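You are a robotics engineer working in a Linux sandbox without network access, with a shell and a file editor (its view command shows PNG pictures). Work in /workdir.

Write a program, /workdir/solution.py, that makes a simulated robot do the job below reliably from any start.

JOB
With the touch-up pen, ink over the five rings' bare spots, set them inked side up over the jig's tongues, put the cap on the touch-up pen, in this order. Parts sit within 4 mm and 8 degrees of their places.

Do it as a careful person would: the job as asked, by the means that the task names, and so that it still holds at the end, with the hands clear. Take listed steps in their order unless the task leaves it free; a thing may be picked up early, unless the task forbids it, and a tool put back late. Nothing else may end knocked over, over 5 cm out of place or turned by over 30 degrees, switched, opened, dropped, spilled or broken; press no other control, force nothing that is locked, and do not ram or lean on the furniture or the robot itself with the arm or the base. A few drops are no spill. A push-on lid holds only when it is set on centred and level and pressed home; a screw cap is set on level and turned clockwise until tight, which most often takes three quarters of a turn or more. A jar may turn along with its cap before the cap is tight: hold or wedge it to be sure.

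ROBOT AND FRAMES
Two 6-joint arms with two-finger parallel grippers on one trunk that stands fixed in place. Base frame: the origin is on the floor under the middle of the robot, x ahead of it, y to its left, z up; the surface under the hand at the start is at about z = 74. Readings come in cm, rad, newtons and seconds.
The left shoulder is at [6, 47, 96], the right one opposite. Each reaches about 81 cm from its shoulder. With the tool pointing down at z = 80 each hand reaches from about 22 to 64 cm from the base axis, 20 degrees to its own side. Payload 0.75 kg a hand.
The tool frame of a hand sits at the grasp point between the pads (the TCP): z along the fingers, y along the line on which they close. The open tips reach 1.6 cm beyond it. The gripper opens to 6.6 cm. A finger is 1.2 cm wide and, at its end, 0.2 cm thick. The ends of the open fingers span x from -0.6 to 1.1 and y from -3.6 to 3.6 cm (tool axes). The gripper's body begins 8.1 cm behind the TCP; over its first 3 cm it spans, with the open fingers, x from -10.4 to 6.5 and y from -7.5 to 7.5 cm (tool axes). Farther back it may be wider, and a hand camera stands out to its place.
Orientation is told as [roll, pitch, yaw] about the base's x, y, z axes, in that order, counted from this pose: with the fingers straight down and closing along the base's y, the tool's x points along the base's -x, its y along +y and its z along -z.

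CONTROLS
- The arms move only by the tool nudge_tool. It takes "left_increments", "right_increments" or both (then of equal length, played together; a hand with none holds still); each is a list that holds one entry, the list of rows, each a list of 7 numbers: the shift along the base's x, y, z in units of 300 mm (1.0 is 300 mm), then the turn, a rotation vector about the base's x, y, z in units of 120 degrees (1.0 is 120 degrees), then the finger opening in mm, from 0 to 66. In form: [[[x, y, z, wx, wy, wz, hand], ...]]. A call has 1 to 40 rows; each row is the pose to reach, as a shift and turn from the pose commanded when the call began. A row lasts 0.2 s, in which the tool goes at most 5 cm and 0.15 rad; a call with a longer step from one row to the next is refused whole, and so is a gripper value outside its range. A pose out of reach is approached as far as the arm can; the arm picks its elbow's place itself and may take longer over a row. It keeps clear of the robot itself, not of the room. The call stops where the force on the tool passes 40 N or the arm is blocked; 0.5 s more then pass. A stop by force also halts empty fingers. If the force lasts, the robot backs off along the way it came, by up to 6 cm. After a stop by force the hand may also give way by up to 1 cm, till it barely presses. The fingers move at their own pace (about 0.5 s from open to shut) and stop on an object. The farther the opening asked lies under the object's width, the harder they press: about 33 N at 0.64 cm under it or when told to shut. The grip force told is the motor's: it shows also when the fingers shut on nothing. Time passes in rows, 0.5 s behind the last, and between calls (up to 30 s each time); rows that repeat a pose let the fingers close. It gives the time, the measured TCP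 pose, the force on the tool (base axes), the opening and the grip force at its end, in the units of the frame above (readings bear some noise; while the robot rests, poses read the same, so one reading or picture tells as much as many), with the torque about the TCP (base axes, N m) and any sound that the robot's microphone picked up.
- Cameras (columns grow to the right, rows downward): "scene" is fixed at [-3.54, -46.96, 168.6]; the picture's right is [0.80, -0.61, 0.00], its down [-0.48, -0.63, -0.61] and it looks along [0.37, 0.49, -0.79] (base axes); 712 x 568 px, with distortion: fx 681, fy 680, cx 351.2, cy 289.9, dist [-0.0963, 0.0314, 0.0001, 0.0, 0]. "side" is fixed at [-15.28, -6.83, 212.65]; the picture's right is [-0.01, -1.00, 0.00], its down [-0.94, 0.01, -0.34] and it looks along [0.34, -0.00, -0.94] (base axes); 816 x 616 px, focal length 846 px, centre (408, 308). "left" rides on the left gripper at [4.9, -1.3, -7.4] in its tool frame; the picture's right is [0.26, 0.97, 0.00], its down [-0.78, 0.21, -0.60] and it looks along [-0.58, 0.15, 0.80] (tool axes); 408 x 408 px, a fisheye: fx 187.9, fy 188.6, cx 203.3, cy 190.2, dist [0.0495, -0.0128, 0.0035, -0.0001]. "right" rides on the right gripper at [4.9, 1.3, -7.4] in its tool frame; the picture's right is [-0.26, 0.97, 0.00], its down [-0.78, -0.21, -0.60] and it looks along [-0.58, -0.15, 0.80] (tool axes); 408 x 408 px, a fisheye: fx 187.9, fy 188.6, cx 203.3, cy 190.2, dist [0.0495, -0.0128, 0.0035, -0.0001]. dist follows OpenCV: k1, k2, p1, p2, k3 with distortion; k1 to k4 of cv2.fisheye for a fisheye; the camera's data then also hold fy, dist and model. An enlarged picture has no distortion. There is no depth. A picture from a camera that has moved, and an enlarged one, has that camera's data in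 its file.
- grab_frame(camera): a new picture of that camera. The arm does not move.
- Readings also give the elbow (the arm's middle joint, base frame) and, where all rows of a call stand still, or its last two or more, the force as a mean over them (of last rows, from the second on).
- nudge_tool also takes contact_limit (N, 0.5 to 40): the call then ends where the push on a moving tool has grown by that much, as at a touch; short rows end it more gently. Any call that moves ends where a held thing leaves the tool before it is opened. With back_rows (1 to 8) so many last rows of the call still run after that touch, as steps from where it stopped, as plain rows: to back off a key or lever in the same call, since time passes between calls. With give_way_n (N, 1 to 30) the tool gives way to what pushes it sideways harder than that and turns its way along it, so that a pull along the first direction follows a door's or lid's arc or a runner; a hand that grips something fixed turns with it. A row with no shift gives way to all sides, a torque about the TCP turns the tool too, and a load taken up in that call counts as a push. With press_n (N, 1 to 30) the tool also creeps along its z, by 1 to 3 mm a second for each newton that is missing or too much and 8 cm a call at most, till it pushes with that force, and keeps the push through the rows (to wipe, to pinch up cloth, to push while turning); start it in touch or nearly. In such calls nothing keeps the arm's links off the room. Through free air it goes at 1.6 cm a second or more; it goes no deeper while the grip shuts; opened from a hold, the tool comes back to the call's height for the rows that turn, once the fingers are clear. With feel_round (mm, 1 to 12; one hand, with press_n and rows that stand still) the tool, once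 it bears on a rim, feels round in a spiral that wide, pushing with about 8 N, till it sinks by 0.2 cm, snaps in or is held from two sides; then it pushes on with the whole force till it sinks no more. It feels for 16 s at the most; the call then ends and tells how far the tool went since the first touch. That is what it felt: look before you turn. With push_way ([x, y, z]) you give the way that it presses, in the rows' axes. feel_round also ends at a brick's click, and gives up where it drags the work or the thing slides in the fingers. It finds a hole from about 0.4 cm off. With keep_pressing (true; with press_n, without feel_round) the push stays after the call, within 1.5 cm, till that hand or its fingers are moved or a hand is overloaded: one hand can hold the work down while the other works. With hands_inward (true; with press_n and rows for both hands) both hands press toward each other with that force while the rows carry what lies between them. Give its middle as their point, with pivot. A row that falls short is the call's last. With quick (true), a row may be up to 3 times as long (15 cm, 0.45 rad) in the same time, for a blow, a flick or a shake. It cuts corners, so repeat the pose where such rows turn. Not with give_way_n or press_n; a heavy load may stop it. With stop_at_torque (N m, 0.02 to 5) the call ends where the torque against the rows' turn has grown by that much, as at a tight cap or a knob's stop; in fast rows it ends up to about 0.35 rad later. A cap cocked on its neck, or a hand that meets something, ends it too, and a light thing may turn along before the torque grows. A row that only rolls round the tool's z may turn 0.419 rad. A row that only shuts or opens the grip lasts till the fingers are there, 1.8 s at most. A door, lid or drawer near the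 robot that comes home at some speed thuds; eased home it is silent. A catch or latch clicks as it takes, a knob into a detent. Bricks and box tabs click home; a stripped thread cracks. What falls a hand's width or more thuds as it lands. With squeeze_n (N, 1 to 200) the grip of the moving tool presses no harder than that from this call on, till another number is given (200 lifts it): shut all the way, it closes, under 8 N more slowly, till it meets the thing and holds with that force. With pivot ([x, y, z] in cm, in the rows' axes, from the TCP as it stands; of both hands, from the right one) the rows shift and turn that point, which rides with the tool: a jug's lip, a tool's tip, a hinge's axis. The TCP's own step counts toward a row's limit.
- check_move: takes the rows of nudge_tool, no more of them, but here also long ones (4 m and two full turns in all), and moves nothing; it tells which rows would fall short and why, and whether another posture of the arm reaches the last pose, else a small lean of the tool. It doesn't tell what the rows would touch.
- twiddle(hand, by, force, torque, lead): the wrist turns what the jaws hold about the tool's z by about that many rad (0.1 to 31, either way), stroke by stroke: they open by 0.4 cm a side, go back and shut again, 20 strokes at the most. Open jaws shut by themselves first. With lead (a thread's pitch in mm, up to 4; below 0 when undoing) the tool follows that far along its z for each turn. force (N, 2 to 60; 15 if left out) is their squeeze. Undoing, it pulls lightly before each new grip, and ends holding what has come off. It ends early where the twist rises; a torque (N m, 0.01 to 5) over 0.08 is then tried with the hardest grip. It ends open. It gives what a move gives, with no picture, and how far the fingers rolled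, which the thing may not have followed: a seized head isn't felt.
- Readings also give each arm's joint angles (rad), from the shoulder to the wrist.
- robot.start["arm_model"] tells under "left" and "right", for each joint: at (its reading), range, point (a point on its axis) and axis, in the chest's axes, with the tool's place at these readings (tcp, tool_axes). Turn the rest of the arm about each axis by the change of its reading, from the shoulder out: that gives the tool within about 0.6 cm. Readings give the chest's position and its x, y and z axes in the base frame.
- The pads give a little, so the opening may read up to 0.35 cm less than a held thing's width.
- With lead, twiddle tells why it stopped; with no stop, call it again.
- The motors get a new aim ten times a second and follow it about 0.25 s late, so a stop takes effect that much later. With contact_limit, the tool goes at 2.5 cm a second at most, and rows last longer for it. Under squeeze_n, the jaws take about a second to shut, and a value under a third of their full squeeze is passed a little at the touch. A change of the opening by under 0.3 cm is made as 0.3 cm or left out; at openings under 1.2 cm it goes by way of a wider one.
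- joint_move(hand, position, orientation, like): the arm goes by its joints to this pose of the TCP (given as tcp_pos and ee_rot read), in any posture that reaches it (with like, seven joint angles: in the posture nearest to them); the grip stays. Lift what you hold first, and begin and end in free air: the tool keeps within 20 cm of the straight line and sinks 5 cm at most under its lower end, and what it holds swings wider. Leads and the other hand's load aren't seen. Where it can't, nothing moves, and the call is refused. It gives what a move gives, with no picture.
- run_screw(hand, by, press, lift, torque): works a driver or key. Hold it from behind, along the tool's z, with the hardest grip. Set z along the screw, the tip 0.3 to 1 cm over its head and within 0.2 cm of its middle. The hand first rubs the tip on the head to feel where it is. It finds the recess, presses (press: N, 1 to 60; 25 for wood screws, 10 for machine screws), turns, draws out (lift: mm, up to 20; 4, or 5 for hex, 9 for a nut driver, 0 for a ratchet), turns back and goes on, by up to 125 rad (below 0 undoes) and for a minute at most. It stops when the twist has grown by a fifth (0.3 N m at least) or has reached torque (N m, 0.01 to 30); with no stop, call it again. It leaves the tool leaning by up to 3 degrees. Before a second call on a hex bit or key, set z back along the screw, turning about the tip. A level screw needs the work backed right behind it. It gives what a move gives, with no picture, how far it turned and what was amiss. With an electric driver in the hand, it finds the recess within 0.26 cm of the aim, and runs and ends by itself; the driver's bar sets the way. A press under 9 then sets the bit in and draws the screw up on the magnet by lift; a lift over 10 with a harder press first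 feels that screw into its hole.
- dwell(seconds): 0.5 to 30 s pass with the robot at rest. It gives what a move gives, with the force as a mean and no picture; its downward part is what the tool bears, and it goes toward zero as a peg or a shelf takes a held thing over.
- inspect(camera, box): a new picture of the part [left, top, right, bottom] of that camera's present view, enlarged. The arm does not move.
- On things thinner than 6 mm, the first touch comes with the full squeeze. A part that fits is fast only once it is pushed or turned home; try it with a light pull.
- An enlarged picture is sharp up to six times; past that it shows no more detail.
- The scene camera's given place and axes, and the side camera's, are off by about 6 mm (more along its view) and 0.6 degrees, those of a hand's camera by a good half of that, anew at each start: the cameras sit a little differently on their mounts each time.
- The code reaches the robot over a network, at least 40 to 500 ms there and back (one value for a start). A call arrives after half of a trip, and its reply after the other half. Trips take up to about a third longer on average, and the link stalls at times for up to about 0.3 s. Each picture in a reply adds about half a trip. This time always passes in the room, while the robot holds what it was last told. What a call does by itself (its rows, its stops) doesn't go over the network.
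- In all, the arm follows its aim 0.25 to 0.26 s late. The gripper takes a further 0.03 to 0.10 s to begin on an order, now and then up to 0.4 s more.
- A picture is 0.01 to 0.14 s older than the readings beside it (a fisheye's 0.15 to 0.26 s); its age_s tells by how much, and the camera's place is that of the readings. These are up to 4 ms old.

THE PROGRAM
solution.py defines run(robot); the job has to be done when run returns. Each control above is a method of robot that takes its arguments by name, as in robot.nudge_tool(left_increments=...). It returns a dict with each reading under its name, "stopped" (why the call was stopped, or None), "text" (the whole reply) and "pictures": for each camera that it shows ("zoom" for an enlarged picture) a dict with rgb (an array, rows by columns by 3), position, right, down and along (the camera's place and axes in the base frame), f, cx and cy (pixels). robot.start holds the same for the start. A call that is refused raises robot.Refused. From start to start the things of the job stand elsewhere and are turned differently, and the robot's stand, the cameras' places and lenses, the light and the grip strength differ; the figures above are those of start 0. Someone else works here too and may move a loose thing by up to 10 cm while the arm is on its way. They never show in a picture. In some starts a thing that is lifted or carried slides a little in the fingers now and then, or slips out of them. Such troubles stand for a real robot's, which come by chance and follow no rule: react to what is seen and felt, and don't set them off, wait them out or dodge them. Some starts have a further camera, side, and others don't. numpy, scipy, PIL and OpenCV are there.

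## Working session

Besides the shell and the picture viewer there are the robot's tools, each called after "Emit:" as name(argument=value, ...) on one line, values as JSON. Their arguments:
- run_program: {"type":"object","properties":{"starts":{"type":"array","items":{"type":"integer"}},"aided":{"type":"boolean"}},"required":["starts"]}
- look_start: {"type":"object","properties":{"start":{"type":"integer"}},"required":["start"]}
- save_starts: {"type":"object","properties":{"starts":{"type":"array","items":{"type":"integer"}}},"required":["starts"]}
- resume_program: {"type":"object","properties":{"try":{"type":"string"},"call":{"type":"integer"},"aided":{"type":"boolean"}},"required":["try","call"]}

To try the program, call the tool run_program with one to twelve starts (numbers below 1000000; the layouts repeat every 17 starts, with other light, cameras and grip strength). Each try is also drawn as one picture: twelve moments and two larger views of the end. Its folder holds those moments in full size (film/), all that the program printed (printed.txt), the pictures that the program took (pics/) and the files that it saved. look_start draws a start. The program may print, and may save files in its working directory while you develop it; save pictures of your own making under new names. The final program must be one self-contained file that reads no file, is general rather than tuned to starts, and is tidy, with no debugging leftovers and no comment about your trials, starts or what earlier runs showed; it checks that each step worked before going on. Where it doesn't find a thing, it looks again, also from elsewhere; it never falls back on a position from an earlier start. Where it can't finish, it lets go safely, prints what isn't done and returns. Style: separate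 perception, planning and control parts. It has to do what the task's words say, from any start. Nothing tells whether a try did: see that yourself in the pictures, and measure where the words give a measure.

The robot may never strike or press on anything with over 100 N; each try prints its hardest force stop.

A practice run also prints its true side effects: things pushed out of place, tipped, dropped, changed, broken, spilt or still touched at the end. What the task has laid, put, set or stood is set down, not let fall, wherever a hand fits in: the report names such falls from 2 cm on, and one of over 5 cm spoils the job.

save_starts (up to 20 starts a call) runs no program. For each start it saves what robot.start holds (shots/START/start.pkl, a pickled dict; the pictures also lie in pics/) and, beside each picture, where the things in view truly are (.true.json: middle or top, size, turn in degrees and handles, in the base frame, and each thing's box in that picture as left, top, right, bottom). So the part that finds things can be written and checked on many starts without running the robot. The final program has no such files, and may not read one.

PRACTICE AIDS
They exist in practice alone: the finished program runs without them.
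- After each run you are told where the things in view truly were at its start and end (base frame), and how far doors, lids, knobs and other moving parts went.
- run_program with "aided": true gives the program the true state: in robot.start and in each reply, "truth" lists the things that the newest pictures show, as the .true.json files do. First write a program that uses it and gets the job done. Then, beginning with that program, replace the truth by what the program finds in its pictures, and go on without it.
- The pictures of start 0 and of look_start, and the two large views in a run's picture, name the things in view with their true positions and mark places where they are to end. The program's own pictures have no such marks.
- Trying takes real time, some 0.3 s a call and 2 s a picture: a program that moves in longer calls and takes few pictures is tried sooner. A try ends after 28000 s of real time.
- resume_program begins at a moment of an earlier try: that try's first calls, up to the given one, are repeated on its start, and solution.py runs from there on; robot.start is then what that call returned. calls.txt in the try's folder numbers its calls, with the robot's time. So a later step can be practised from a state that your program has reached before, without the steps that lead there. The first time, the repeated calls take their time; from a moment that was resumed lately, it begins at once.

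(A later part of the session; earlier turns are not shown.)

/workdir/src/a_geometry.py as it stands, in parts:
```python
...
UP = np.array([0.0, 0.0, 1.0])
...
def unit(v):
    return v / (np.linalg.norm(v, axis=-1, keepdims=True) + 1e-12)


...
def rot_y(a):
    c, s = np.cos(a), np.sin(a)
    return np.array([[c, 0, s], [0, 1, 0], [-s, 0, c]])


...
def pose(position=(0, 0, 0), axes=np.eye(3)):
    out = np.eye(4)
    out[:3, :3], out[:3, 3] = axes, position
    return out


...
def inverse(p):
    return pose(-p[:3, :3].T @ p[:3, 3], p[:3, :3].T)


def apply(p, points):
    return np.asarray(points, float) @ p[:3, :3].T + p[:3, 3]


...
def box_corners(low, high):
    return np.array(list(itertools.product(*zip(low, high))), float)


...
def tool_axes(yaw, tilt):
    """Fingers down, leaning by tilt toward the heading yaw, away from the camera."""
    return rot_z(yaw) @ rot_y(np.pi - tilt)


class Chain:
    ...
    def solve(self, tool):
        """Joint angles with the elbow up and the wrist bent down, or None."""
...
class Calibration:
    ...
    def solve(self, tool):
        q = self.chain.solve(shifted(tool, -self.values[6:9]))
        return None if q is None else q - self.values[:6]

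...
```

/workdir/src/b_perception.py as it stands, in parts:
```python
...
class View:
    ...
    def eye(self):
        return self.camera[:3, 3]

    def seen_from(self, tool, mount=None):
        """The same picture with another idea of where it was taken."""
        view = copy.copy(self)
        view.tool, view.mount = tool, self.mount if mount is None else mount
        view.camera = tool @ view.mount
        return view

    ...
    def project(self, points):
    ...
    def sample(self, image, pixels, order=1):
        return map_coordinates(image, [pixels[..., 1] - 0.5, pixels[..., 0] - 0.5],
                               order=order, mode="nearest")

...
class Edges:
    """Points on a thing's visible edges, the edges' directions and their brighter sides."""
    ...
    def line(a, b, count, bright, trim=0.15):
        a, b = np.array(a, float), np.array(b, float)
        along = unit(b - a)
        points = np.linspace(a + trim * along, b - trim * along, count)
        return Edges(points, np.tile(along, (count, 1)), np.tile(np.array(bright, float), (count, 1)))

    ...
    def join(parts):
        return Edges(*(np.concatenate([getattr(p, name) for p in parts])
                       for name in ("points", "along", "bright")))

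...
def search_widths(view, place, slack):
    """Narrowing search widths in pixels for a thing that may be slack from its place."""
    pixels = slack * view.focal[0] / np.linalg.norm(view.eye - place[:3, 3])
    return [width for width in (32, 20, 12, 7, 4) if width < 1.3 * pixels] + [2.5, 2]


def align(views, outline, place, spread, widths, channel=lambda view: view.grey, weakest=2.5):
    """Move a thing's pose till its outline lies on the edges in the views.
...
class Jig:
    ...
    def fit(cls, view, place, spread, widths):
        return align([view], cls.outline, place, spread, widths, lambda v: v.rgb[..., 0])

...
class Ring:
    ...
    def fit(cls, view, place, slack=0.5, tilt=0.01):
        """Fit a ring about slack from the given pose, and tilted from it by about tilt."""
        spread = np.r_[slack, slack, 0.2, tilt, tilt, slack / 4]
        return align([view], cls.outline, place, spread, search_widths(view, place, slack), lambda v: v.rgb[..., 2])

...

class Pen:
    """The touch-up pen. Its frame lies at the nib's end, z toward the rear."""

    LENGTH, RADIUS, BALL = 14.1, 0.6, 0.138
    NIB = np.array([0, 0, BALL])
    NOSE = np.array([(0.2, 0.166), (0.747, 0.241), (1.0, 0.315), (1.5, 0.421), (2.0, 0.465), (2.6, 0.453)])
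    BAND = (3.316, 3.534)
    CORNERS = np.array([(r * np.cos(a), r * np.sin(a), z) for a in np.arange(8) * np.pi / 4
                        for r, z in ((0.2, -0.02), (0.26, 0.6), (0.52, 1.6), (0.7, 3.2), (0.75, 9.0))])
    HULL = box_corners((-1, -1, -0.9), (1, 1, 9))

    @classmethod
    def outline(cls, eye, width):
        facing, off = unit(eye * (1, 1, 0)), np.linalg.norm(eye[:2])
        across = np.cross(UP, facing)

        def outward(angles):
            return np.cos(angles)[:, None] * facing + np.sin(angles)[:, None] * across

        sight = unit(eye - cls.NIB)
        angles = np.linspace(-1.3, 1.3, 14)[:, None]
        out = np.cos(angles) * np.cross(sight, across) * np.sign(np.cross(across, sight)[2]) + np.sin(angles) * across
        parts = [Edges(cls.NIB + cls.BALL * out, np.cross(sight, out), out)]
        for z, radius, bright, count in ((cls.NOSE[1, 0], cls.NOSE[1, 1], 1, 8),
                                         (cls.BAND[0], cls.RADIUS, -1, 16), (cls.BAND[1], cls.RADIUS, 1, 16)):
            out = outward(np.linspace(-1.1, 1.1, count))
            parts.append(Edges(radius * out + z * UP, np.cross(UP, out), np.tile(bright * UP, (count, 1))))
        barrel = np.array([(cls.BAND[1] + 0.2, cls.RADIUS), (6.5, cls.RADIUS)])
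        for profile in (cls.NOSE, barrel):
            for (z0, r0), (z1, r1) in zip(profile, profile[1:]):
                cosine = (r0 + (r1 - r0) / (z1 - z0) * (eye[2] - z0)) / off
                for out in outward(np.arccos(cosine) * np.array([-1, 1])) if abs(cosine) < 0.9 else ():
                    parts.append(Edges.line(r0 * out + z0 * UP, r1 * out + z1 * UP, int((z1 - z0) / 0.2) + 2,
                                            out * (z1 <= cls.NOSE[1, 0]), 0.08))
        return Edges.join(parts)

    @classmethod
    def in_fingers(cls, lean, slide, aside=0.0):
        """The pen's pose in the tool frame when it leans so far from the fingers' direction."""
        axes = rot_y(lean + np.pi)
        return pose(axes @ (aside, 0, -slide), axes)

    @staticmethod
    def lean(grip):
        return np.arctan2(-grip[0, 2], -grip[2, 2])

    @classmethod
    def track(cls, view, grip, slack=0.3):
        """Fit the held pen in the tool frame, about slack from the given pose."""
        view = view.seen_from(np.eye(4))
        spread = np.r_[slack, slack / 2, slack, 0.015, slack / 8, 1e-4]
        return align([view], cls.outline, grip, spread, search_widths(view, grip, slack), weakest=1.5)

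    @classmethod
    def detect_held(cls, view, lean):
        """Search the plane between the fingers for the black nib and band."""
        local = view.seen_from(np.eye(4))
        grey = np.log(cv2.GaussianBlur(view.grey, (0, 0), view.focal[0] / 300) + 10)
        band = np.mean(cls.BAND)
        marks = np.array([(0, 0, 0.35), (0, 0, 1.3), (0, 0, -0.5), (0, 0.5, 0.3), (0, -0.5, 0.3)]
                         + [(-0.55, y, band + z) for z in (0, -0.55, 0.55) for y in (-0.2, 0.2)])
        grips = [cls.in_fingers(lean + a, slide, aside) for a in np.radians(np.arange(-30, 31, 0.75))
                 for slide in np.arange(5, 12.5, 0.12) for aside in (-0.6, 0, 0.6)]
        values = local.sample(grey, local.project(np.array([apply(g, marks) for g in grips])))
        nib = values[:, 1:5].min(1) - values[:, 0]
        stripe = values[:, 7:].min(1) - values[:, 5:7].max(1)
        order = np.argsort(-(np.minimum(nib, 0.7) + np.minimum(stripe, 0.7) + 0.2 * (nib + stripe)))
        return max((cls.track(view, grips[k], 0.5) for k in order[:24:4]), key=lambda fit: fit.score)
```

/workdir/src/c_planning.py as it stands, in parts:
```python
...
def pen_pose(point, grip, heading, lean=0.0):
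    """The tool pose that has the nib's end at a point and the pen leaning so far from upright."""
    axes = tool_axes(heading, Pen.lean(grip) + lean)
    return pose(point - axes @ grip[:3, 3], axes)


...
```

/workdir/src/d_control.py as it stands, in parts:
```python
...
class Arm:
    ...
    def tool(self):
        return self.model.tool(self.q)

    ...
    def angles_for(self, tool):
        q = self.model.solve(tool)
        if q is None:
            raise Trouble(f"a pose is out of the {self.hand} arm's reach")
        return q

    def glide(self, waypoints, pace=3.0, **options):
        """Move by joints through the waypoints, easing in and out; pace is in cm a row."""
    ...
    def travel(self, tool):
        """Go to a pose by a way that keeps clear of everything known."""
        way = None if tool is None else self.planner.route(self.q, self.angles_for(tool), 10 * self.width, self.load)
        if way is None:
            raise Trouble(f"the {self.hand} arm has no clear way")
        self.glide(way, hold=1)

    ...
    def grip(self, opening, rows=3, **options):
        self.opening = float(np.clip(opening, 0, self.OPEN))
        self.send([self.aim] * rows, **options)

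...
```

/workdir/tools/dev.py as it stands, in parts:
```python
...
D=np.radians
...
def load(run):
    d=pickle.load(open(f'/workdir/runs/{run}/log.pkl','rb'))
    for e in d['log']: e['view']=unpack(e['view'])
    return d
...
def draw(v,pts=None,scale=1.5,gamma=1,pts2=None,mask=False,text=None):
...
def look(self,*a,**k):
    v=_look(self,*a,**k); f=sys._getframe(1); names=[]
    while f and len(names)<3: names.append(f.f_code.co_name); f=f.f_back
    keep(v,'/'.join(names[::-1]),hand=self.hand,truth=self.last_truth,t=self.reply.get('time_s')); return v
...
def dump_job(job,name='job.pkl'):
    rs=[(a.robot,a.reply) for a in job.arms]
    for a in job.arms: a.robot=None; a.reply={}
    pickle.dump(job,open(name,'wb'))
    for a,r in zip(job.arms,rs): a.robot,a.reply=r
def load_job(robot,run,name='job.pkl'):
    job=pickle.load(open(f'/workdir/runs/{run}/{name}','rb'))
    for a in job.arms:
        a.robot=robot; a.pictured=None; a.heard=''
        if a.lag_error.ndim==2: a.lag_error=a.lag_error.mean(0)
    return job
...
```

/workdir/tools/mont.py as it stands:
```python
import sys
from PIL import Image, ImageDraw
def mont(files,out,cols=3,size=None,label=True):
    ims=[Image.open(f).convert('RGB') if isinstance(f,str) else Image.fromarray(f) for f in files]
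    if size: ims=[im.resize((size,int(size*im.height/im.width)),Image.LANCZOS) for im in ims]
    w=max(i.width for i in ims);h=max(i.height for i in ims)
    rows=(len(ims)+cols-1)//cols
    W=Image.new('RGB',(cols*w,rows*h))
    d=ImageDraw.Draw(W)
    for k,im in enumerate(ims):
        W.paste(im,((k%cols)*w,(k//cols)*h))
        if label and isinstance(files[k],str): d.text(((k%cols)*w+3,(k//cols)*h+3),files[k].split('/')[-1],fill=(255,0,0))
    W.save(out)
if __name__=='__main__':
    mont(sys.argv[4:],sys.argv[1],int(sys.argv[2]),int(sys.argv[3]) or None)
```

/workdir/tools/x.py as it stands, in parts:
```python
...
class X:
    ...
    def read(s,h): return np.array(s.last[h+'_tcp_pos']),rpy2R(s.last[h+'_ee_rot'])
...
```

View /tmp/m.png

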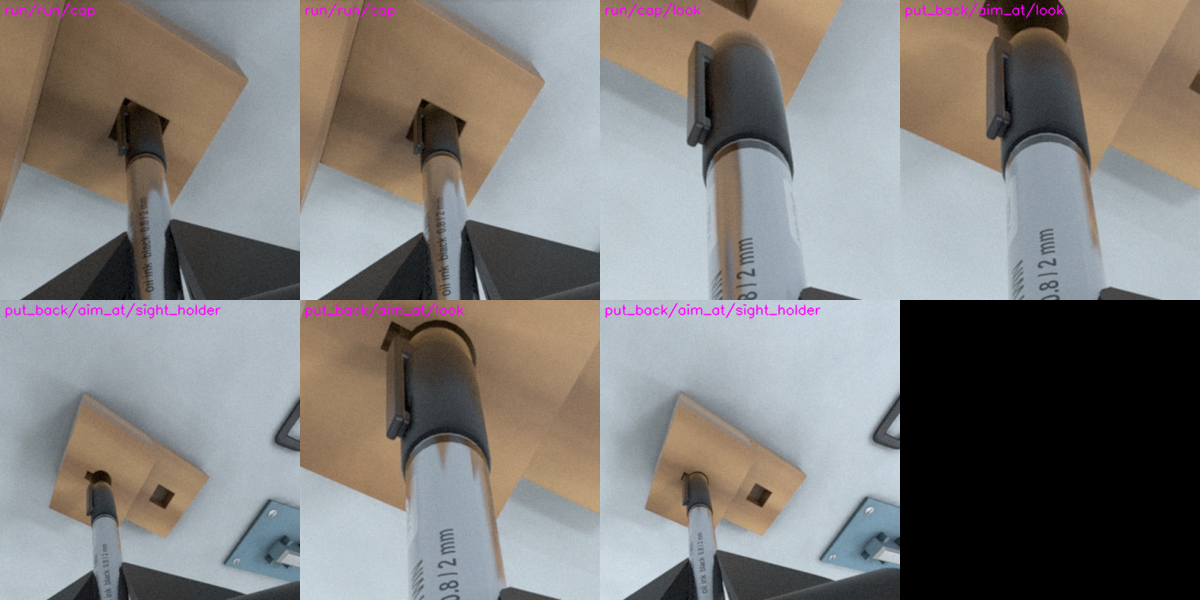

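```bash
cd /workdir; cat > /tmp/t.py <<'E'
import sys; sys.path.insert(0,'/workdir/tools')
from dev import *
L=load('031_start0')['log']
job=pickle.load(open('runs/031_start0/capped.pkl','rb')); g=job.pen.grip
def circ(r,z,n=60): a=np.linspace(0,2*np.pi,n); return np.c_[r*np.cos(a),r*np.sin(a),np.full(n,z)]
ims=[]
for k in (5,9,12):
    v=L[k]['view'].seen_from(np.eye(4)); print(L[k]['tag'])
    P=np.r_[circ(.6,3.534),circ(.65,3.12),circ(.65,-1.0),circ(.6,6)]
    ims.append(draw(v,apply(g,P),scale=1.6,gamma=.7))
mont(ims,'/tmp/m.png',3)
E
python /tmp/t.py
```

```text
cap/aim_at/look
run/cap/look
put_back/aim_at/look
```

View /tmp/m.png

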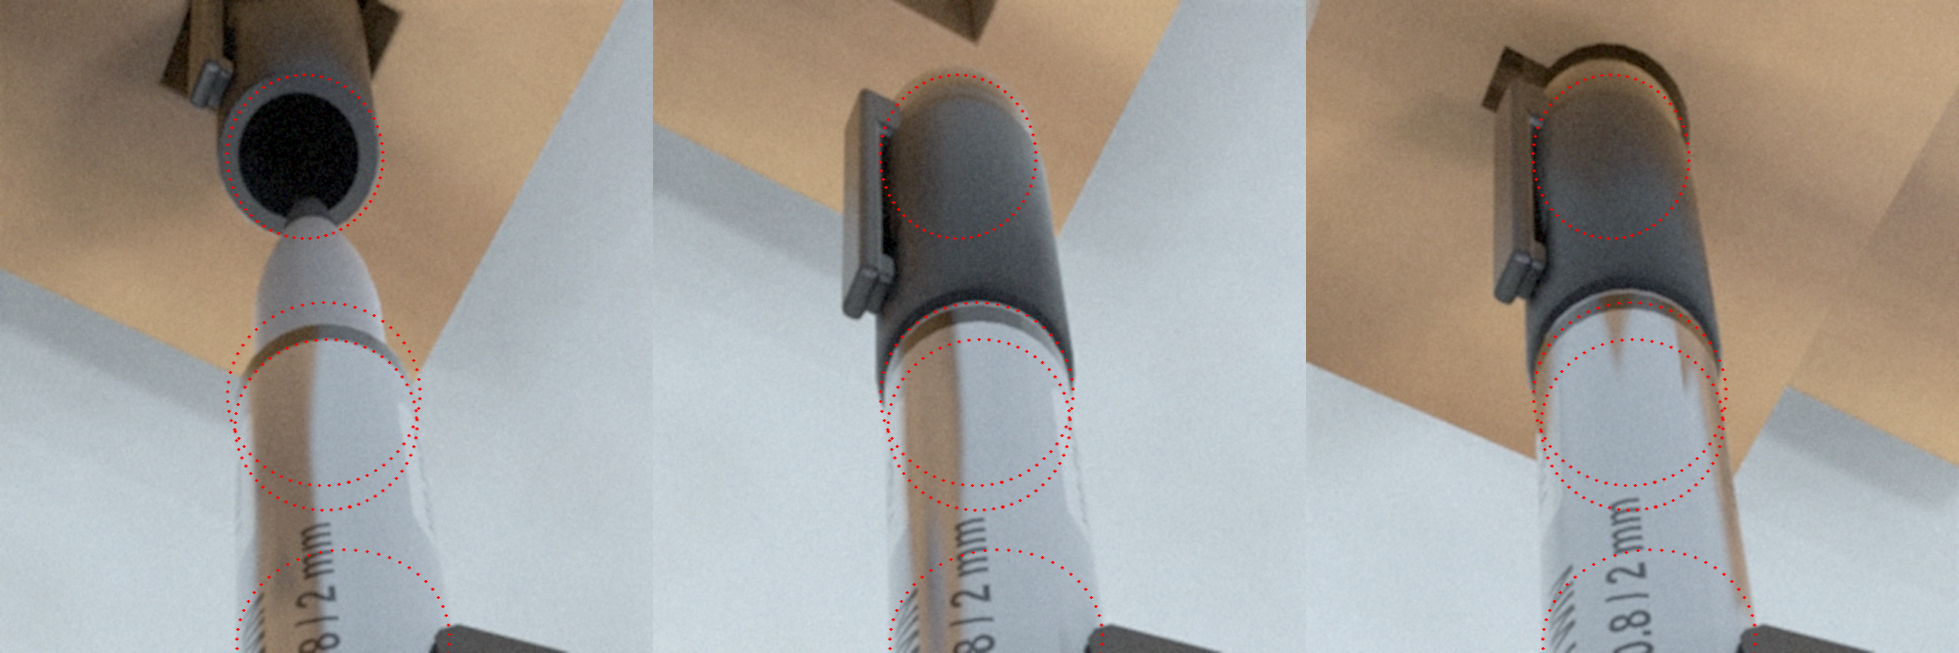

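```bash
cd /workdir; grep -n . runs/031_start0/calls.txt | sed -n '88,104p' | tr '\n' ';'; cat > tools/exp.py <<'E'
from dev import *
@runner
def run(robot):
    job=load_job(robot,'031_start0','capped.pkl'); room=job.room; pen=job.pen
    for a in job.arms: a.reply={}
    R=pen.arm; Lf=job.arms[0]
    P=np.array([36,0,86.])
    T=pen_pose(P,pen.grip,D(75),D(55)); R.travel(T); pen.look()
    for slant in (0.0,0.4):
        axes=tool_axes(D(-100),slant+.15); local=Lf.model.mount[:3,3]+18*np.array([np.sin(.15),0,np.cos(.15)])
        Lf.glide([Lf.angles_for(pose(P+[0,0,12]-axes@local,axes)),Lf.angles_for(pose(P-axes@local,axes))],hold=2)
        Lf.look(apply(R.tool@pen.grip,box_corners((-1,-1,-1.5),(1,1,4.5))))
        Lf.look(apply(R.tool@pen.grip,box_corners((-1,-1,-1.5),(1,1,15))))
    dump_job(job)
E
```

```text
88:88 164.3 s nudge_tool;89:89 164.5 s inspect;90:90 165.8 s nudge_tool;91:91 167.0 s nudge_tool;92:92 168.6 s nudge_tool;93:93 168.8 s inspect;94:94 171.7 s nudge_tool;95:95 171.8 s inspect;96:96 173.7 s nudge_tool;97:97 173.8 s inspect;98:98 174.0 s inspect;99:99 175.6 s nudge_tool;100:100 175.7 s inspect;101:101 175.9 s inspect;102:102 177.2 s nudge_tool;103:103 178.1 s nudge_tool;104:104 178.9 s nudge_tool;
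```

Emit:
resume_program(try="031_start0", call=95, aided=true)

```text
start 0: the program crashed; ended at 178 s after 2 calls; force stops 0; side effects: tu pen is still touched; tu pen does not stay where it was left; picture: runs/032_start0/film.png
truly, at the start (base frame, cm): touch-up pen middle [40.3, -33.3, 81.7], turned -101.0 degrees; drying jig middle [43.4, 4.0, 75.5], turned -90.0 degrees; coated ring middle [32.3, 22.8, 74.2], turned -115.0 degrees; coated ring middle [33.2, -17.9, 74.2], turned -4.0 degrees; coated ring middle [33.6, 5.6, 74.2], turned 152.0 degrees; coated ring middle [26.1, -3.3, 74.2], turned -51.0 degrees; coated ring middle [26.0, -19.6, 74.2], turned -13.0 degrees; pen holder middle [41.1, -30.1, 77.3], turned -101.0 degrees; pen cap middle [41.6, -27.2, 76.5], turned -101.0 degrees; ring bundle middle [39.6, -64.0, 76.1], turned -75.0 degrees
truly, at the end (base frame, cm): touch-up pen middle [34.3, -5.6, 89.6], turned -43.0 degrees; drying jig middle [43.4, 4.0, 75.5], turned -90.0 degrees; coated ring middle [32.3, 22.8, 74.2], turned -115.0 degrees; coated ring middle [33.2, -17.9, 74.2], turned -4.0 degrees; coated ring middle [33.6, 5.6, 74.2], turned 152.0 degrees; coated ring middle [26.1, -3.3, 74.2], turned -51.0 degrees; coated ring middle [26.0, -19.6, 74.2], turned -13.0 degrees; pen cap middle [35.5, -0.9, 86.1], turned -41.0 degrees; pen holder middle [41.0, -30.1, 77.3], turned -101.0 degrees; raw slider middle [28.9, 74.5, 76.5], turned -90.0 degrees; raw rectangle ring middle [33.2, 74.5, 76.5], turned -90.0 degrees; raw d-ring middle [37.5, 74.5, 76.6], turned -90.0 degrees; raw rectangle ring middle [41.8, 74.5, 76.5], turned -90.0 degrees; casting holder middle [39.6, 74.5, 74.8], turned -90.0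 degrees; drying leaflet middle [65.4, 16.3, 87.3], turned -97.0 degrees; raw slider middle [46.1, 74.5, 76.5], turned -90.0 degrees
truly, parts that move: tray left inner wall turns from 90 (shut) to 0 (open) degrees: 0 at the start, 0 to 0 on the way, 0 at the end; tray left wall top turns from 90 (shut) to 0 (open) degrees: 0 at the start, 0 to 0 on the way, 0 at the end; tray left front ear turns from 90 (shut) to 0 (open) degrees: 0 at the start, 0 to 0 on the way, 0 at the end; tray left outer wall turns from 90 (shut) to 0 (open) degrees: 0 at the start, 0 to 0 on the way, 0 at the end
Traceback (most recent call last):
  File "/workdir/tools/dev.py", line 92, in run
    try: go(robot)
         ~~^^^^^^^
  File "/workdir/tools/exp.py", line 11, in run
    Lf.glide([Lf.angles_for(pose(P+[0,0,12]-axes@local,axes)),Lf.angles_for(pose(P-axes@local,axes))],hold=2)
              ~~~~~~~~~~~~~^^^^^^^^^^^^^^^^^^^^^^^^^^^^^^^^^^
  File "/workdir/src/d_control.py", line 114, in angles_for
    raise Trouble(f"a pose is out of the {self.hand} arm's reach")
d_control.Trouble: a pose is out of the left arm's reach
```

```bash
cd /workdir; python - <<'E'
import sys; sys.path.insert(0,'/workdir/tools')
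from dev import *
L=load('032_start0')['log']
mont([draw(e['view'],scale=1.5,gamma=.7) for e in L[1:4]],'/tmp/m.png',3)
E
```

```text
Traceback (most recent call last):
  File "<stdin>", line 4, in <module>
  File "/workdir/tools/mont.py", line 6, in mont
    w=max(i.width for i in ims);h=max(i.height for i in ims)
ValueError: max() iterable argument is empty
```

```bash
cd /workdir; sed -i 's/P=np.array(\[36,0,86.\])/P=np.array([36,11,84.])/; s/P+\[0,0,12\]/P+[0,8,6]/' tools/exp.py; python - <<'E'
import sys; sys.path.insert(0,'/workdir/tools')
from dev import *
job=load_job(None,'031_start0','capped.pkl'); R=job.pen.arm; Lf=job.arms[0]; P=np.array([36,11,84.])
print(R.model.solve(pen_pose(P,job.pen.grip,D(75),D(55))))
for slant in (0.0,0.4):
    axes=tool_axes(D(-100),slant+.15); local=Lf.model.mount[:3,3]+18*np.array([np.sin(.15),0,np.cos(.15)])
    print(Lf.model.solve(pose(P+[0,8,6]-axes@local,axes)),Lf.model.solve(pose(P-axes@local,axes)),P-axes@local)
E
```

```text
[ 0.96  0.55  1.82  2.36  0.5  -2.59]
[-0.79  0.28  1.37 -0.14  1.4   1.  ] [-0.91  0.53  1.18 -0.13  1.32  0.89] [36.25  4.8  95.09]
[-0.53  0.09  1.67 -0.56  1.21  1.4 ] [-0.69  0.29  1.6  -0.57  1.02  1.33] [37.09  9.53 96.57]
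```

```bash
cd /workdir; sed -i 's/+18\*np.array/+23*np.array/; s/for slant in (0.0,0.4)/for slant in (0.5,0.25)/' tools/exp.py
```

```text
(no output)
```

Emit:
resume_program(try="031_start0", call=95)

```text
start 0: the program ran to its end; ended at 189 s after 9 calls; force stops 0; side effects: tu pen is still touched; picture: runs/033_start0/film.png
truly, at the start (base frame, cm): touch-up pen middle [40.3, -33.3, 81.7], turned -101.0 degrees; drying jig middle [43.4, 4.0, 75.5], turned -90.0 degrees; coated ring middle [32.3, 22.8, 74.2], turned -115.0 degrees; coated ring middle [33.2, -17.9, 74.2], turned -4.0 degrees; coated ring middle [33.6, 5.6, 74.2], turned 152.0 degrees; coated ring middle [26.1, -3.3, 74.2], turned -51.0 degrees; coated ring middle [26.0, -19.6, 74.2], turned -13.0 degrees; pen holder middle [41.1, -30.1, 77.3], turned -101.0 degrees; pen cap middle [41.6, -27.2, 76.5], turned -101.0 degrees; ring bundle middle [39.6, -64.0, 76.1], turned -75.0 degrees
truly, at the end (base frame, cm): touch-up pen middle [34.4, 5.6, 87.4], turned -44.0 degrees; drying jig middle [43.4, 4.0, 75.5], turned -90.0 degrees; coated ring middle [32.3, 22.8, 74.2], turned -115.0 degrees; coated ring middle [33.2, -17.9, 74.2], turned -4.0 degrees; coated ring middle [33.6, 5.6, 74.2], turned 152.0 degrees; coated ring middle [26.1, -3.3, 74.2], turned -51.0 degrees; coated ring middle [26.0, -19.6, 74.2], turned -13.0 degrees; pen cap middle [35.5, 10.2, 83.8], turned -42.0 degrees; drying leaflet middle [65.4, 16.3, 87.3], turned -97.0 degrees; pen holder middle [41.0, -30.1, 77.3], turned -101.0 degrees
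```

```bash
cd /workdir; python - <<'E'
import sys; sys.path.insert(0,'/workdir/tools')
from dev import *
L=load('033_start0')['log']; print(len(L))
mont([draw(e['view'],scale=1.5,gamma=.7) for e in L[2:5]],'/tmp/m.png',3)
E
```

```text
5
```

View /tmp/m.png

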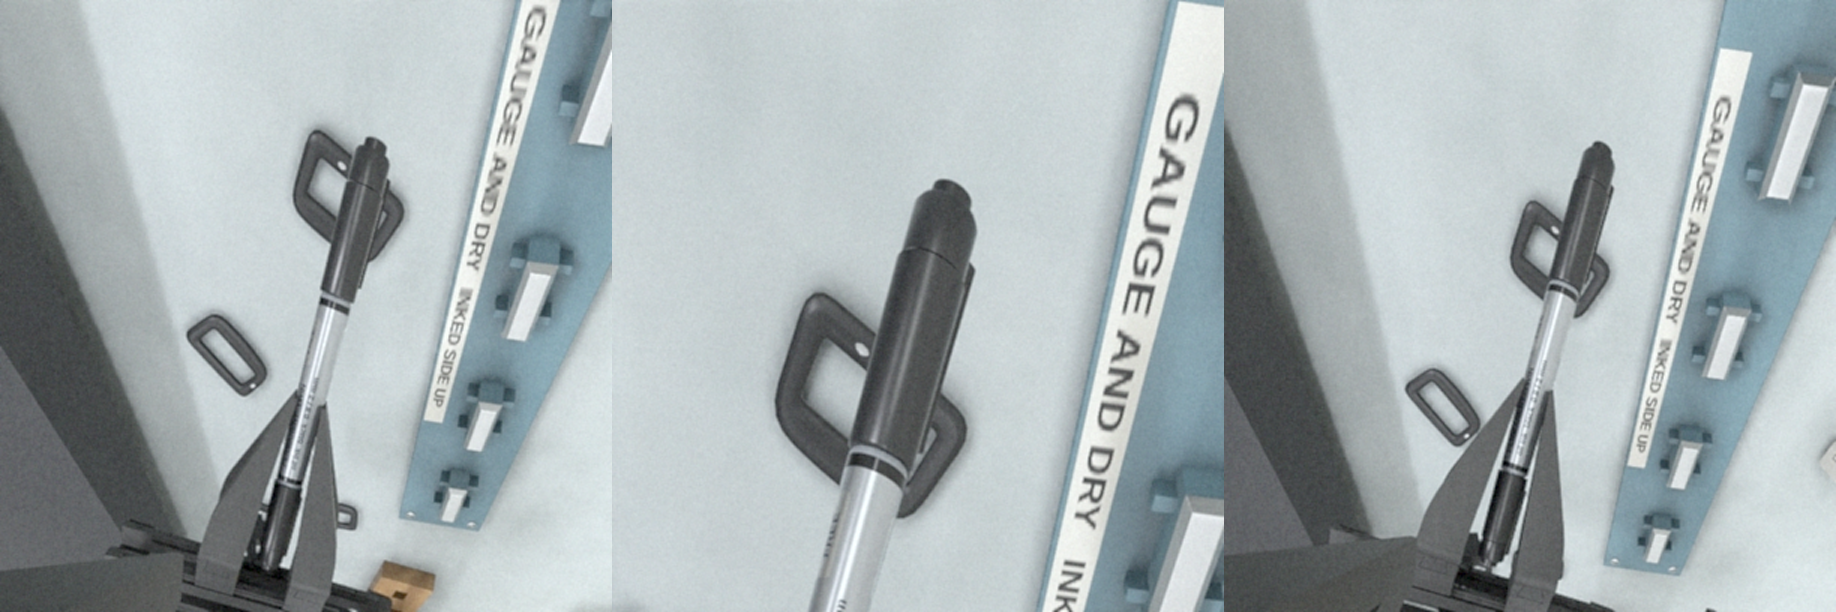

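```bash
cd /workdir; python - <<'E'
s=open('src/b_perception.py').read()
a=s.index('class Pen:')
s=s[:a]+'''class Pen:
    """The touch-up pen. Its frame lies at the nib's end, z toward the rear."""

    LENGTH, RADIUS = 14.1, 0.6
    END, BALL = np.zeros(3), 0.138
    NIB = BALL * UP
    # Height and radius along the front's side; height, radius and brighter side of each change of colour.
    FRONT = np.array([(0.2, 0.166), (0.747, 0.241), (1.0, 0.315), (1.5, 0.421), (2.0, 0.465), (2.6, 0.453)])
    SEAMS = ((0.747, 0.241, 1), (3.316, RADIUS, -1), (3.534, RADIUS, 1))
    BLACK_UP_TO = 0.747
    # Groups of points that show dark and of points near them that show brighter.
    MARKS = (([(0, 0, 0.35)], [(0, 0, 1.3), (0, 0, -0.5), (0, 0.5, 0.3), (0, -0.5, 0.3)]),
             ([(-0.55, y, 3.42) for y in (-0.2, 0.2)], [(-0.55, y, z) for y in (-0.2, 0.2) for z in (2.87, 3.97)]))
    CORNERS = np.array([(r * np.cos(a), r * np.sin(a), z) for a in np.arange(8) * np.pi / 4
                        for r, z in ((0.2, -0.02), (0.26, 0.6), (0.52, 1.6), (0.7, 3.2), (0.75, 9.0))])
    HULL = box_corners((-1, -1, -0.9), (1, 1, 9))

    @classmethod
    def outline(cls, eye, width):
        facing, off = unit(eye * (1, 1, 0)), np.linalg.norm(eye[:2])
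        across = np.cross(UP, facing)

        def outward(angles):
            return np.cos(angles)[:, None] * facing + np.sin(angles)[:, None] * across

        middle = cls.END + cls.BALL * UP
        sight = unit(eye - middle)
        angles = np.linspace(-1.3, 1.3, 14)[:, None]
        out = np.cos(angles) * np.cross(sight, across) * np.sign(np.cross(across, sight)[2]) + np.sin(angles) * across
        parts = [Edges(middle + cls.BALL * out, np.cross(sight, out), out)]
        for z, radius, bright in cls.SEAMS:
            out = outward(np.linspace(-1.1, 1.1, int(27 * radius) + 1))
            parts.append(Edges(radius * out + z * UP, np.cross(UP, out), np.tile(bright * UP, (len(out), 1))))
        for profile in (cls.FRONT, [(3.75, cls.RADIUS), (6.5, cls.RADIUS)]):
            for (z0, r0), (z1, r1) in zip(profile, profile[1:]):
                cosine = (r0 + (r1 - r0) / (z1 - z0) * (eye[2] - z0)) / off
                for out in outward(np.arccos(cosine) * np.array([-1, 1])) if abs(cosine) < 0.9 else ():
                    parts.append(Edges.line(r0 * out + z0 * UP, r1 * out + z1 * UP, int((z1 - z0) / 0.2) + 2,
                                            out * (z1 <= cls.BLACK_UP_TO), 0.08))
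        return Edges.join(parts)

    @classmethod
    def in_fingers(cls, lean, slide, aside=0.0):
        """The pen's pose in the tool frame when it leans so far from the fingers' direction."""
        axes = rot_y(lean + np.pi)
        return pose(axes @ (aside, 0, -slide), axes)

    @staticmethod
    def lean(grip):
        return np.arctan2(-grip[0, 2], -grip[2, 2])

    @classmethod
    def track(cls, view, grip, slack=0.3):
        """Fit the held pen in the tool frame, about slack from the given pose."""
        view = view.seen_from(np.eye(4))
        spread = np.r_[slack, slack / 2, slack, 0.015, slack / 8, 1e-4]
        return align([view], cls.outline, grip, spread, search_widths(view, grip, slack), weakest=1.5)

    @classmethod
    def detect_held(cls, view, lean):
        """Search the plane between the fingers for the pen's dark marks."""
        local = view.seen_from(np.eye(4))
        grey = np.log(cv2.GaussianBlur(view.grey, (0, 0), view.focal[0] / 300) + 10)
        grips = [cls.in_fingers(lean + a, slide, aside) for a in np.radians(np.arange(-30, 31, 0.75))
                 for slide in np.arange(5, 13.5, 0.12) for aside in (-0.6, 0, 0.6)]

        def values(points):
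            return local.sample(grey, local.project(np.array([apply(grip, points) for grip in grips])))

        contrasts = np.array([values(bright).min(1) - values(dark).max(1) for dark, bright in cls.MARKS])
        order = np.argsort(-(np.minimum(contrasts, 0.7) + 0.2 * contrasts).sum(0))
        return max((cls.track(view, grips[k], 0.5) for k in order[:24:4]), key=lambda fit: fit.score)


class CappedPen(Pen):
    """The pen with its black cap pressed home."""

    END, BALL = -0.96 * UP, 0.56
    FRONT = np.array([(0.2, 0.65), (3.0, 0.65)])
    SEAMS = ((3.18, Pen.RADIUS, 1), *Pen.SEAMS[1:])
    BLACK_UP_TO = 3.18
    MARKS = (([(-0.3, 0, 0.0), (-0.55, 0, 1.0)], [(-0.3, 0, -2.0)]),
             ([(-0.55, y, 2.85) for y in (-0.2, 0.2)], [(-0.55, y, 3.85) for y in (-0.2, 0.2)]))
    CORNERS = Pen.HULL
'''
open('src/b_perception.py','w').write(s)
E
cat > /tmp/t.py <<'E'
import sys; sys.path.insert(0,'/workdir/tools')
from dev import *
ims=[]
for run,ks in (('031_start0',(5,9,10,12)),('033_start0',(0,)),('030_start0',(9,10))):
  L=load(run)['log']; g=pickle.load(open(f'runs/{"031_start0" if run>"031" else run}/capped.pkl','rb')).pen.grip
  for k in ks:
    v=L[k]['view'].seen_from(np.eye(4)); out=[]
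    for K in (Pen,CappedPen):
        fs=[K.track(v,g,s) for s in (.12,.3,.6)]+[K.detect_held(v,Pen.lean(g))]
        out.append(' '.join('%.2f/%.1f/%.2f'%(f.score,np.degrees(Pen.lean(f.pose)),np.linalg.norm(f.pose[:3,3])) for f in fs))
    print(run,k,'\n   ',out[0],'\n   ',out[1])
    f=max(fs,key=lambda f:f.score)
    if k!=5: ims.append(draw(v,apply(f.pose,CappedPen.outline(apply(inverse(f.pose),v.eye),2).points),scale=1.0,gamma=.7))
mont(ims,'/tmp/m.png',3)
E
python /tmp/t.py
```

```text
031_start0 5 
    0.72/11.0/8.10 0.70/11.0/8.11 0.67/11.0/8.15 0.34/25.6/9.05 
    0.45/11.1/8.07 0.51/12.7/8.05 0.40/15.4/9.42 0.30/7.9/12.22
031_start0 9 
    0.50/10.3/8.11 0.50/10.2/8.05 0.32/13.4/8.56 0.40/-3.8/10.25 
    0.44/10.8/7.86 0.62/11.0/8.08 0.48/12.9/8.11 0.51/13.6/7.93
031_start0 10 
    0.26/11.1/7.98 0.48/9.2/8.38 0.47/9.6/8.36 0.40/8.0/6.78 
    0.43/10.8/8.03 0.57/11.4/8.28 0.60/12.4/8.25 0.25/33.7/7.51
031_start0 12 
    0.26/10.8/8.07 0.50/10.7/8.32 0.48/10.2/8.35 0.42/5.7/11.51 
    0.45/10.2/8.04 0.58/11.2/8.26 0.64/12.4/8.18 0.52/15.3/8.19
033_start0 0 
    0.28/11.0/8.20 0.47/11.0/7.95 0.50/10.7/8.23 0.38/-2.3/9.14 
    0.63/10.6/8.04 0.60/11.4/7.96 0.60/13.6/7.86 0.60/13.6/7.86
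030_start0 9 
    0.27/10.1/8.18 0.28/11.5/7.69 0.36/11.0/7.68 0.36/-3.4/7.97 
    0.27/9.9/8.22 0.25/10.6/7.80 0.29/10.0/7.84 0.54/12.1/6.44
030_start0 10 
    0.26/10.3/8.24 0.34/11.4/7.95 0.32/11.4/7.63 0.31/2.8/4.98 
    0.24/10.1/8.16 0.26/9.3/7.79 0.31/1.0/8.38 0.56/12.9/6.90
```

View /tmp/m.png

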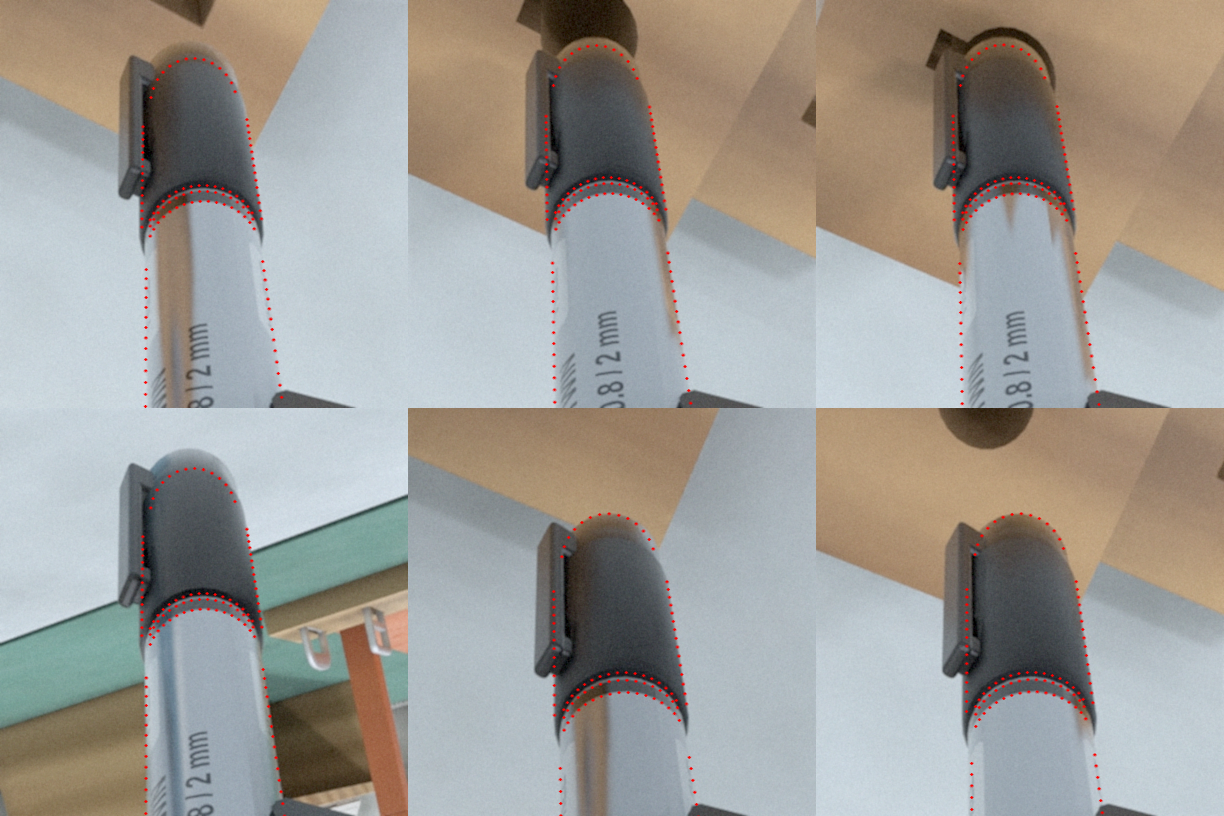

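```bash
cd /workdir; cat > /tmp/t.py <<'E'
import sys; sys.path.insert(0,'/workdir/tools')
from dev import *
V=[]
for run,ks in (('031_start0',(9,10,12)),('033_start0',(0,)),('030_start0',(9,10))):
  L=load(run)['log']
  for k,(lean,sl) in zip(ks,{'031':[(13.3,7.9),(13.1,8.1),(13.1,8.1)],'033':[(13.6,7.86)],'030':[(12.1,6.44),(12.9,6.9)]}[run[:3]]):
    V.append((L[k]['view'].seen_from(np.eye(4)),Pen.in_fingers(D(lean),sl)))
ims=[]
for v,g in V:
    # fit without the end, then sample the profile along the pen's near side
    f=CappedPen.track(v,g,.2); P=f.pose; eye=apply(inverse(P),v.eye); fac=unit(eye*[1,1,0])
    z=np.arange(-1.5,4.2,.02); pts=.62*fac+z[:,None]*UP
    prof=v.sample(cv2.GaussianBlur(v.grey,(0,0),1.0),v.project(apply(P,pts)))
    sl=np.gradient(gaussian_filter1d(prof,1.5)); pk=[(round(z[i],2),round(sl[i],1)) for i in range(1,len(z)-1) if abs(sl[i])>.5 and abs(sl[i])>=abs(sl[i-1]) and abs(sl[i])>abs(sl[i+1])]
    print('%.2f'%f.score,np.round(np.degrees(Pen.lean(P)),1),np.round(apply(inverse(P),(0,0,0)),2),[(float(a),float(b)) for a,b in pk])
E
python /tmp/t.py
```

```text
0.49 12.8 [0.23 0.03 7.76] [(-1.46, 1.7000000476837158), (-1.02, 0.5), (-0.86, -2.4000000953674316), (-0.64, -2.5), (-0.36, -1.5), (-0.12, 0.699999988079071), (0.26, -0.6000000238418579), (0.66, -0.699999988079071), (1.38, 0.6000000238418579), (1.46, -0.699999988079071), (2.32, -0.6000000238418579), (2.56, -0.6000000238418579), (2.76, -2.799999952316284), (2.94, 13.399999618530273), (3.04, -4.099999904632568), (3.22, 16.399999618530273), (3.6, 0.5)]
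0.50 12.9 [0.23 0.   7.91] [(-0.84, 8.100000381469727), (-0.6, -1.2999999523162842), (-0.34, -1.100000023841858), (-0.08, -0.6000000238418579), (0.46, 0.5), (0.8, 0.5), (1.56, -0.6000000238418579), (2.62, -1.2000000476837158), (2.78, -2.700000047683716), (2.94, 12.100000381469727), (3.04, -3.0999999046325684), (3.22, 15.699999809265137), (4.14, -0.800000011920929)]
0.50 12.9 [0.22 0.   7.93] [(-1.38, -0.8999999761581421), (-1.18, -9.800000190734863), (-0.84, 7.5), (-0.58, -1.100000023841858), (-0.26, -1.7999999523162842), (0.36, -0.5), (1.12, 0.699999988079071), (1.34, 0.6000000238418579), (1.7, 0.5), (2.08, -0.5), (2.24, -0.6000000238418579), (2.74, -2.0999999046325684), (2.94, 9.199999809265137), (3.04, -5.300000190734863), (3.22, 12.300000190734863), (3.52, 1.899999976158142), (3.62, 1.7999999523162842), (3.76, 1.2999999523162842), (3.98, 1.2000000476837158)]
0.60 13.2 [ 0.3  -0.02  7.57] [(-1.46, -0.5), (-0.76, -7.699999809265137), (-0.52, -3.0999999046325684), (-0.16, -3.0999999046325684), (0.12, -0.6000000238418579), (0.88, -0.6000000238418579), (1.04, -0.699999988079071), (1.44, -0.800000011920929), (1.98, -0.699999988079071), (2.36, -0.699999988079071), (2.78, -5.400000095367432), (2.94, 14.0), (3.04, -2.700000047683716), (3.22, 15.600000381469727), (3.38, -0.5)]
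0.52 11.1 [ 0.43 -0.02  6.09] [(-1.38, 0.5), (-1.02, 0.800000011920929), (-0.86, -6.599999904632568), (-0.64, -2.200000047683716), (-0.34, -1.5), (-0.2, 0.800000011920929), (0.04, -0.6000000238418579), (0.44, -0.8999999761581421), (1.54, -0.699999988079071), (1.68, 0.6000000238418579), (1.78, -0.6000000238418579), (2.08, -0.6000000238418579), (2.36, -0.8999999761581421), (2.58, -0.699999988079071), (2.76, -1.7999999523162842), (2.94, 11.800000190734863), (3.04, -3.5999999046325684), (3.22, 15.5)]
0.55 12.9 [0.09 0.05 6.9 ] [(-1.36, 0.800000011920929), (-0.8, -0.800000011920929), (-0.36, -10.300000190734863), (-0.14, -1.5), (0.14, -1.5), (0.32, 0.8999999761581421), (0.68, -0.699999988079071), (1.24, -0.800000011920929), (1.66, -0.5), (1.82, 0.6000000238418579), (1.92, -0.699999988079071), (2.36, -0.6000000238418579), (2.64, -0.800000011920929), (2.8, -0.699999988079071), (3.06, -1.5), (3.28, 12.600000381469727), (3.38, -5.0), (3.56, 17.799999237060547), (3.9, -0.800000011920929)]
```

```bash
cd /workdir; python - <<'E'
def sub(path,a,b):
    s=open(path).read(); assert s.count(a)==1,(path,a,s.count(a)); open(path,'w').write(s.replace(a,b))
p='src/b_perception.py'
sub(p,"END, BALL = -0.96 * UP, 0.56","END, BALL = -1.0 * UP, 0.58")
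sub(p,"""    SEAMS = ((3.18, Pen.RADIUS, 1), *Pen.SEAMS[1:])
    BLACK_UP_TO = 3.18
""","""    SEAMS = ((3.26, Pen.RADIUS, 1), (3.534, Pen.RADIUS, 1))
    BLACK = (0, 3.26)
""")
sub(p,"    BLACK_UP_TO = 0.747\n","    BLACK = (-np.inf, 0.747)\n")
sub(p,"out * (z1 <= cls.BLACK_UP_TO)","out * (z1 <= cls.BLACK[1])")
sub(p,"np.cross(sight, out), out)]","np.cross(sight, out), out * (middle[2] > cls.BLACK[0]))]")
sub(p,"[(3.75, cls.RADIUS), (6.5, cls.RADIUS)]","[(3.75, cls.RADIUS), (5.75, cls.RADIUS)]")
sub(p,'''    @classmethod
    def track(cls, view, grip, slack=0.3):
        """Fit the held pen in the tool frame, about slack from the given pose."""
        view = view.seen_from(np.eye(4))
        spread = np.r_[slack, slack / 2, slack, 0.015, slack / 8, 1e-4]
        return align([view], cls.outline, grip, spread, search_widths(view, grip, slack), weakest=1.5)
''','''    @classmethod
    def fit(cls, view, grip, slack):
        """Fit the held pen in the tool frame, about slack from the given pose."""
        view = view.seen_from(np.eye(4))
        spread = np.r_[slack, slack / 2, slack, 0.015, slack / 8, 1e-4]
        return align([view], cls.outline, grip, spread, search_widths(view, grip, slack), weakest=1.5)

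    @classmethod
    def track(cls, view, grip):
        """The best fit of a pen that may have slid and swung a little in the fingers."""
        best = cls.fit(view, grip, 0.1)
        for swing, slide in itertools.product((0, -0.025, 0.025, -0.05, 0.05), (0, -0.28, 0.28, -0.56)):
            if best.score > 0.8:
                break
            fit = cls.fit(view, pose(axes=rot_y(swing)) @ grip @ pose((0, 0, slide)), 0.1)
            best = fit if fit.score > best.score + 0.02 else best
        return best

    @staticmethod
    def wears_cap(view, grip):
        """Whether the front shows black, as the cap is, and not white like the barrel."""
        view = view.seen_from(np.eye(4))
        front, barrel = (np.median(view.sample(view.grey, view.project(apply(grip, points)))) for points in (
            [(-0.4, y, z) for y in (-0.15, 0.15) for z in (1.4, 1.8, 2.2)],
            [(-0.55, y, z) for y in (-0.25, 0, 0.25) for z in (4.2, 4.6, 5.0)]))
        return front < 0.6 * barrel
''')
sub(p,"return max((cls.track(view, grips[k], 0.5) for k in order[:24:4]), key=lambda fit: fit.score)",
"return cls.track(view, max((cls.fit(view, grips[k], 0.3) for k in order[:24:4]), key=lambda fit: fit.score).pose)")
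E
cat > /tmp/t.py <<'E'
import sys; sys.path.insert(0,'/workdir/tools')
from dev import *
ims=[]
for run,ks in (('031_start0',(2,3,5,9,10,12)),('033_start0',(0,)),('030_start0',(9,10))):
  L=load(run)['log']; g=pickle.load(open(f'runs/{"031_start0" if run>"031" else run}/capped.pkl','rb')).pen.grip
  for k in ks:
    v=L[k]['view'].seen_from(np.eye(4)); K=CappedPen if k>5 or k==0 else Pen
    t=time.time(); fs=[K.track(v,g)]; t=time.time()-t; fs.append(K.detect_held(v,Pen.lean(g)))
    print(run,k,Pen.wears_cap(v,g),' '.join('%.2f/%.1f/%.2f'%(f.score,np.degrees(Pen.lean(f.pose)),np.linalg.norm(f.pose[:3,3])) for f in fs),'%.2f'%t)
    f=max(fs,key=lambda f:f.score)
    if K is CappedPen: ims.append(draw(v,apply(f.pose,CappedPen.outline(apply(inverse(f.pose),v.eye),2).points),scale=.8,gamma=.7))
mont(ims,'/tmp/m.png',3)
E
python /tmp/t.py; grep -l "down" runs/02*/notes.txt
```

```text
031_start0 2 False 0.82/10.8/8.04 0.33/5.5/6.04 0.01
031_start0 3 False 0.81/10.8/8.05 0.62/11.3/8.60 0.01
031_start0 5 False 0.69/10.9/8.09 0.33/25.5/9.02 0.23
031_start0 9 True 0.71/12.1/8.07 0.79/10.7/8.18 0.20
031_start0 10 True 0.82/13.3/8.18 0.40/31.9/7.96 0.17
031_start0 12 True 0.81/13.4/8.27 0.82/14.9/8.22 0.10
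033_start0 0 True 0.83/13.2/7.87 0.83/13.2/7.88 0.19
030_start0 9 False 0.41/7.9/8.80 0.77/11.6/6.43 0.19
030_start0 10 False 0.44/7.4/7.94 0.76/11.6/6.43 0.20
runs/028_start0/notes.txt
```

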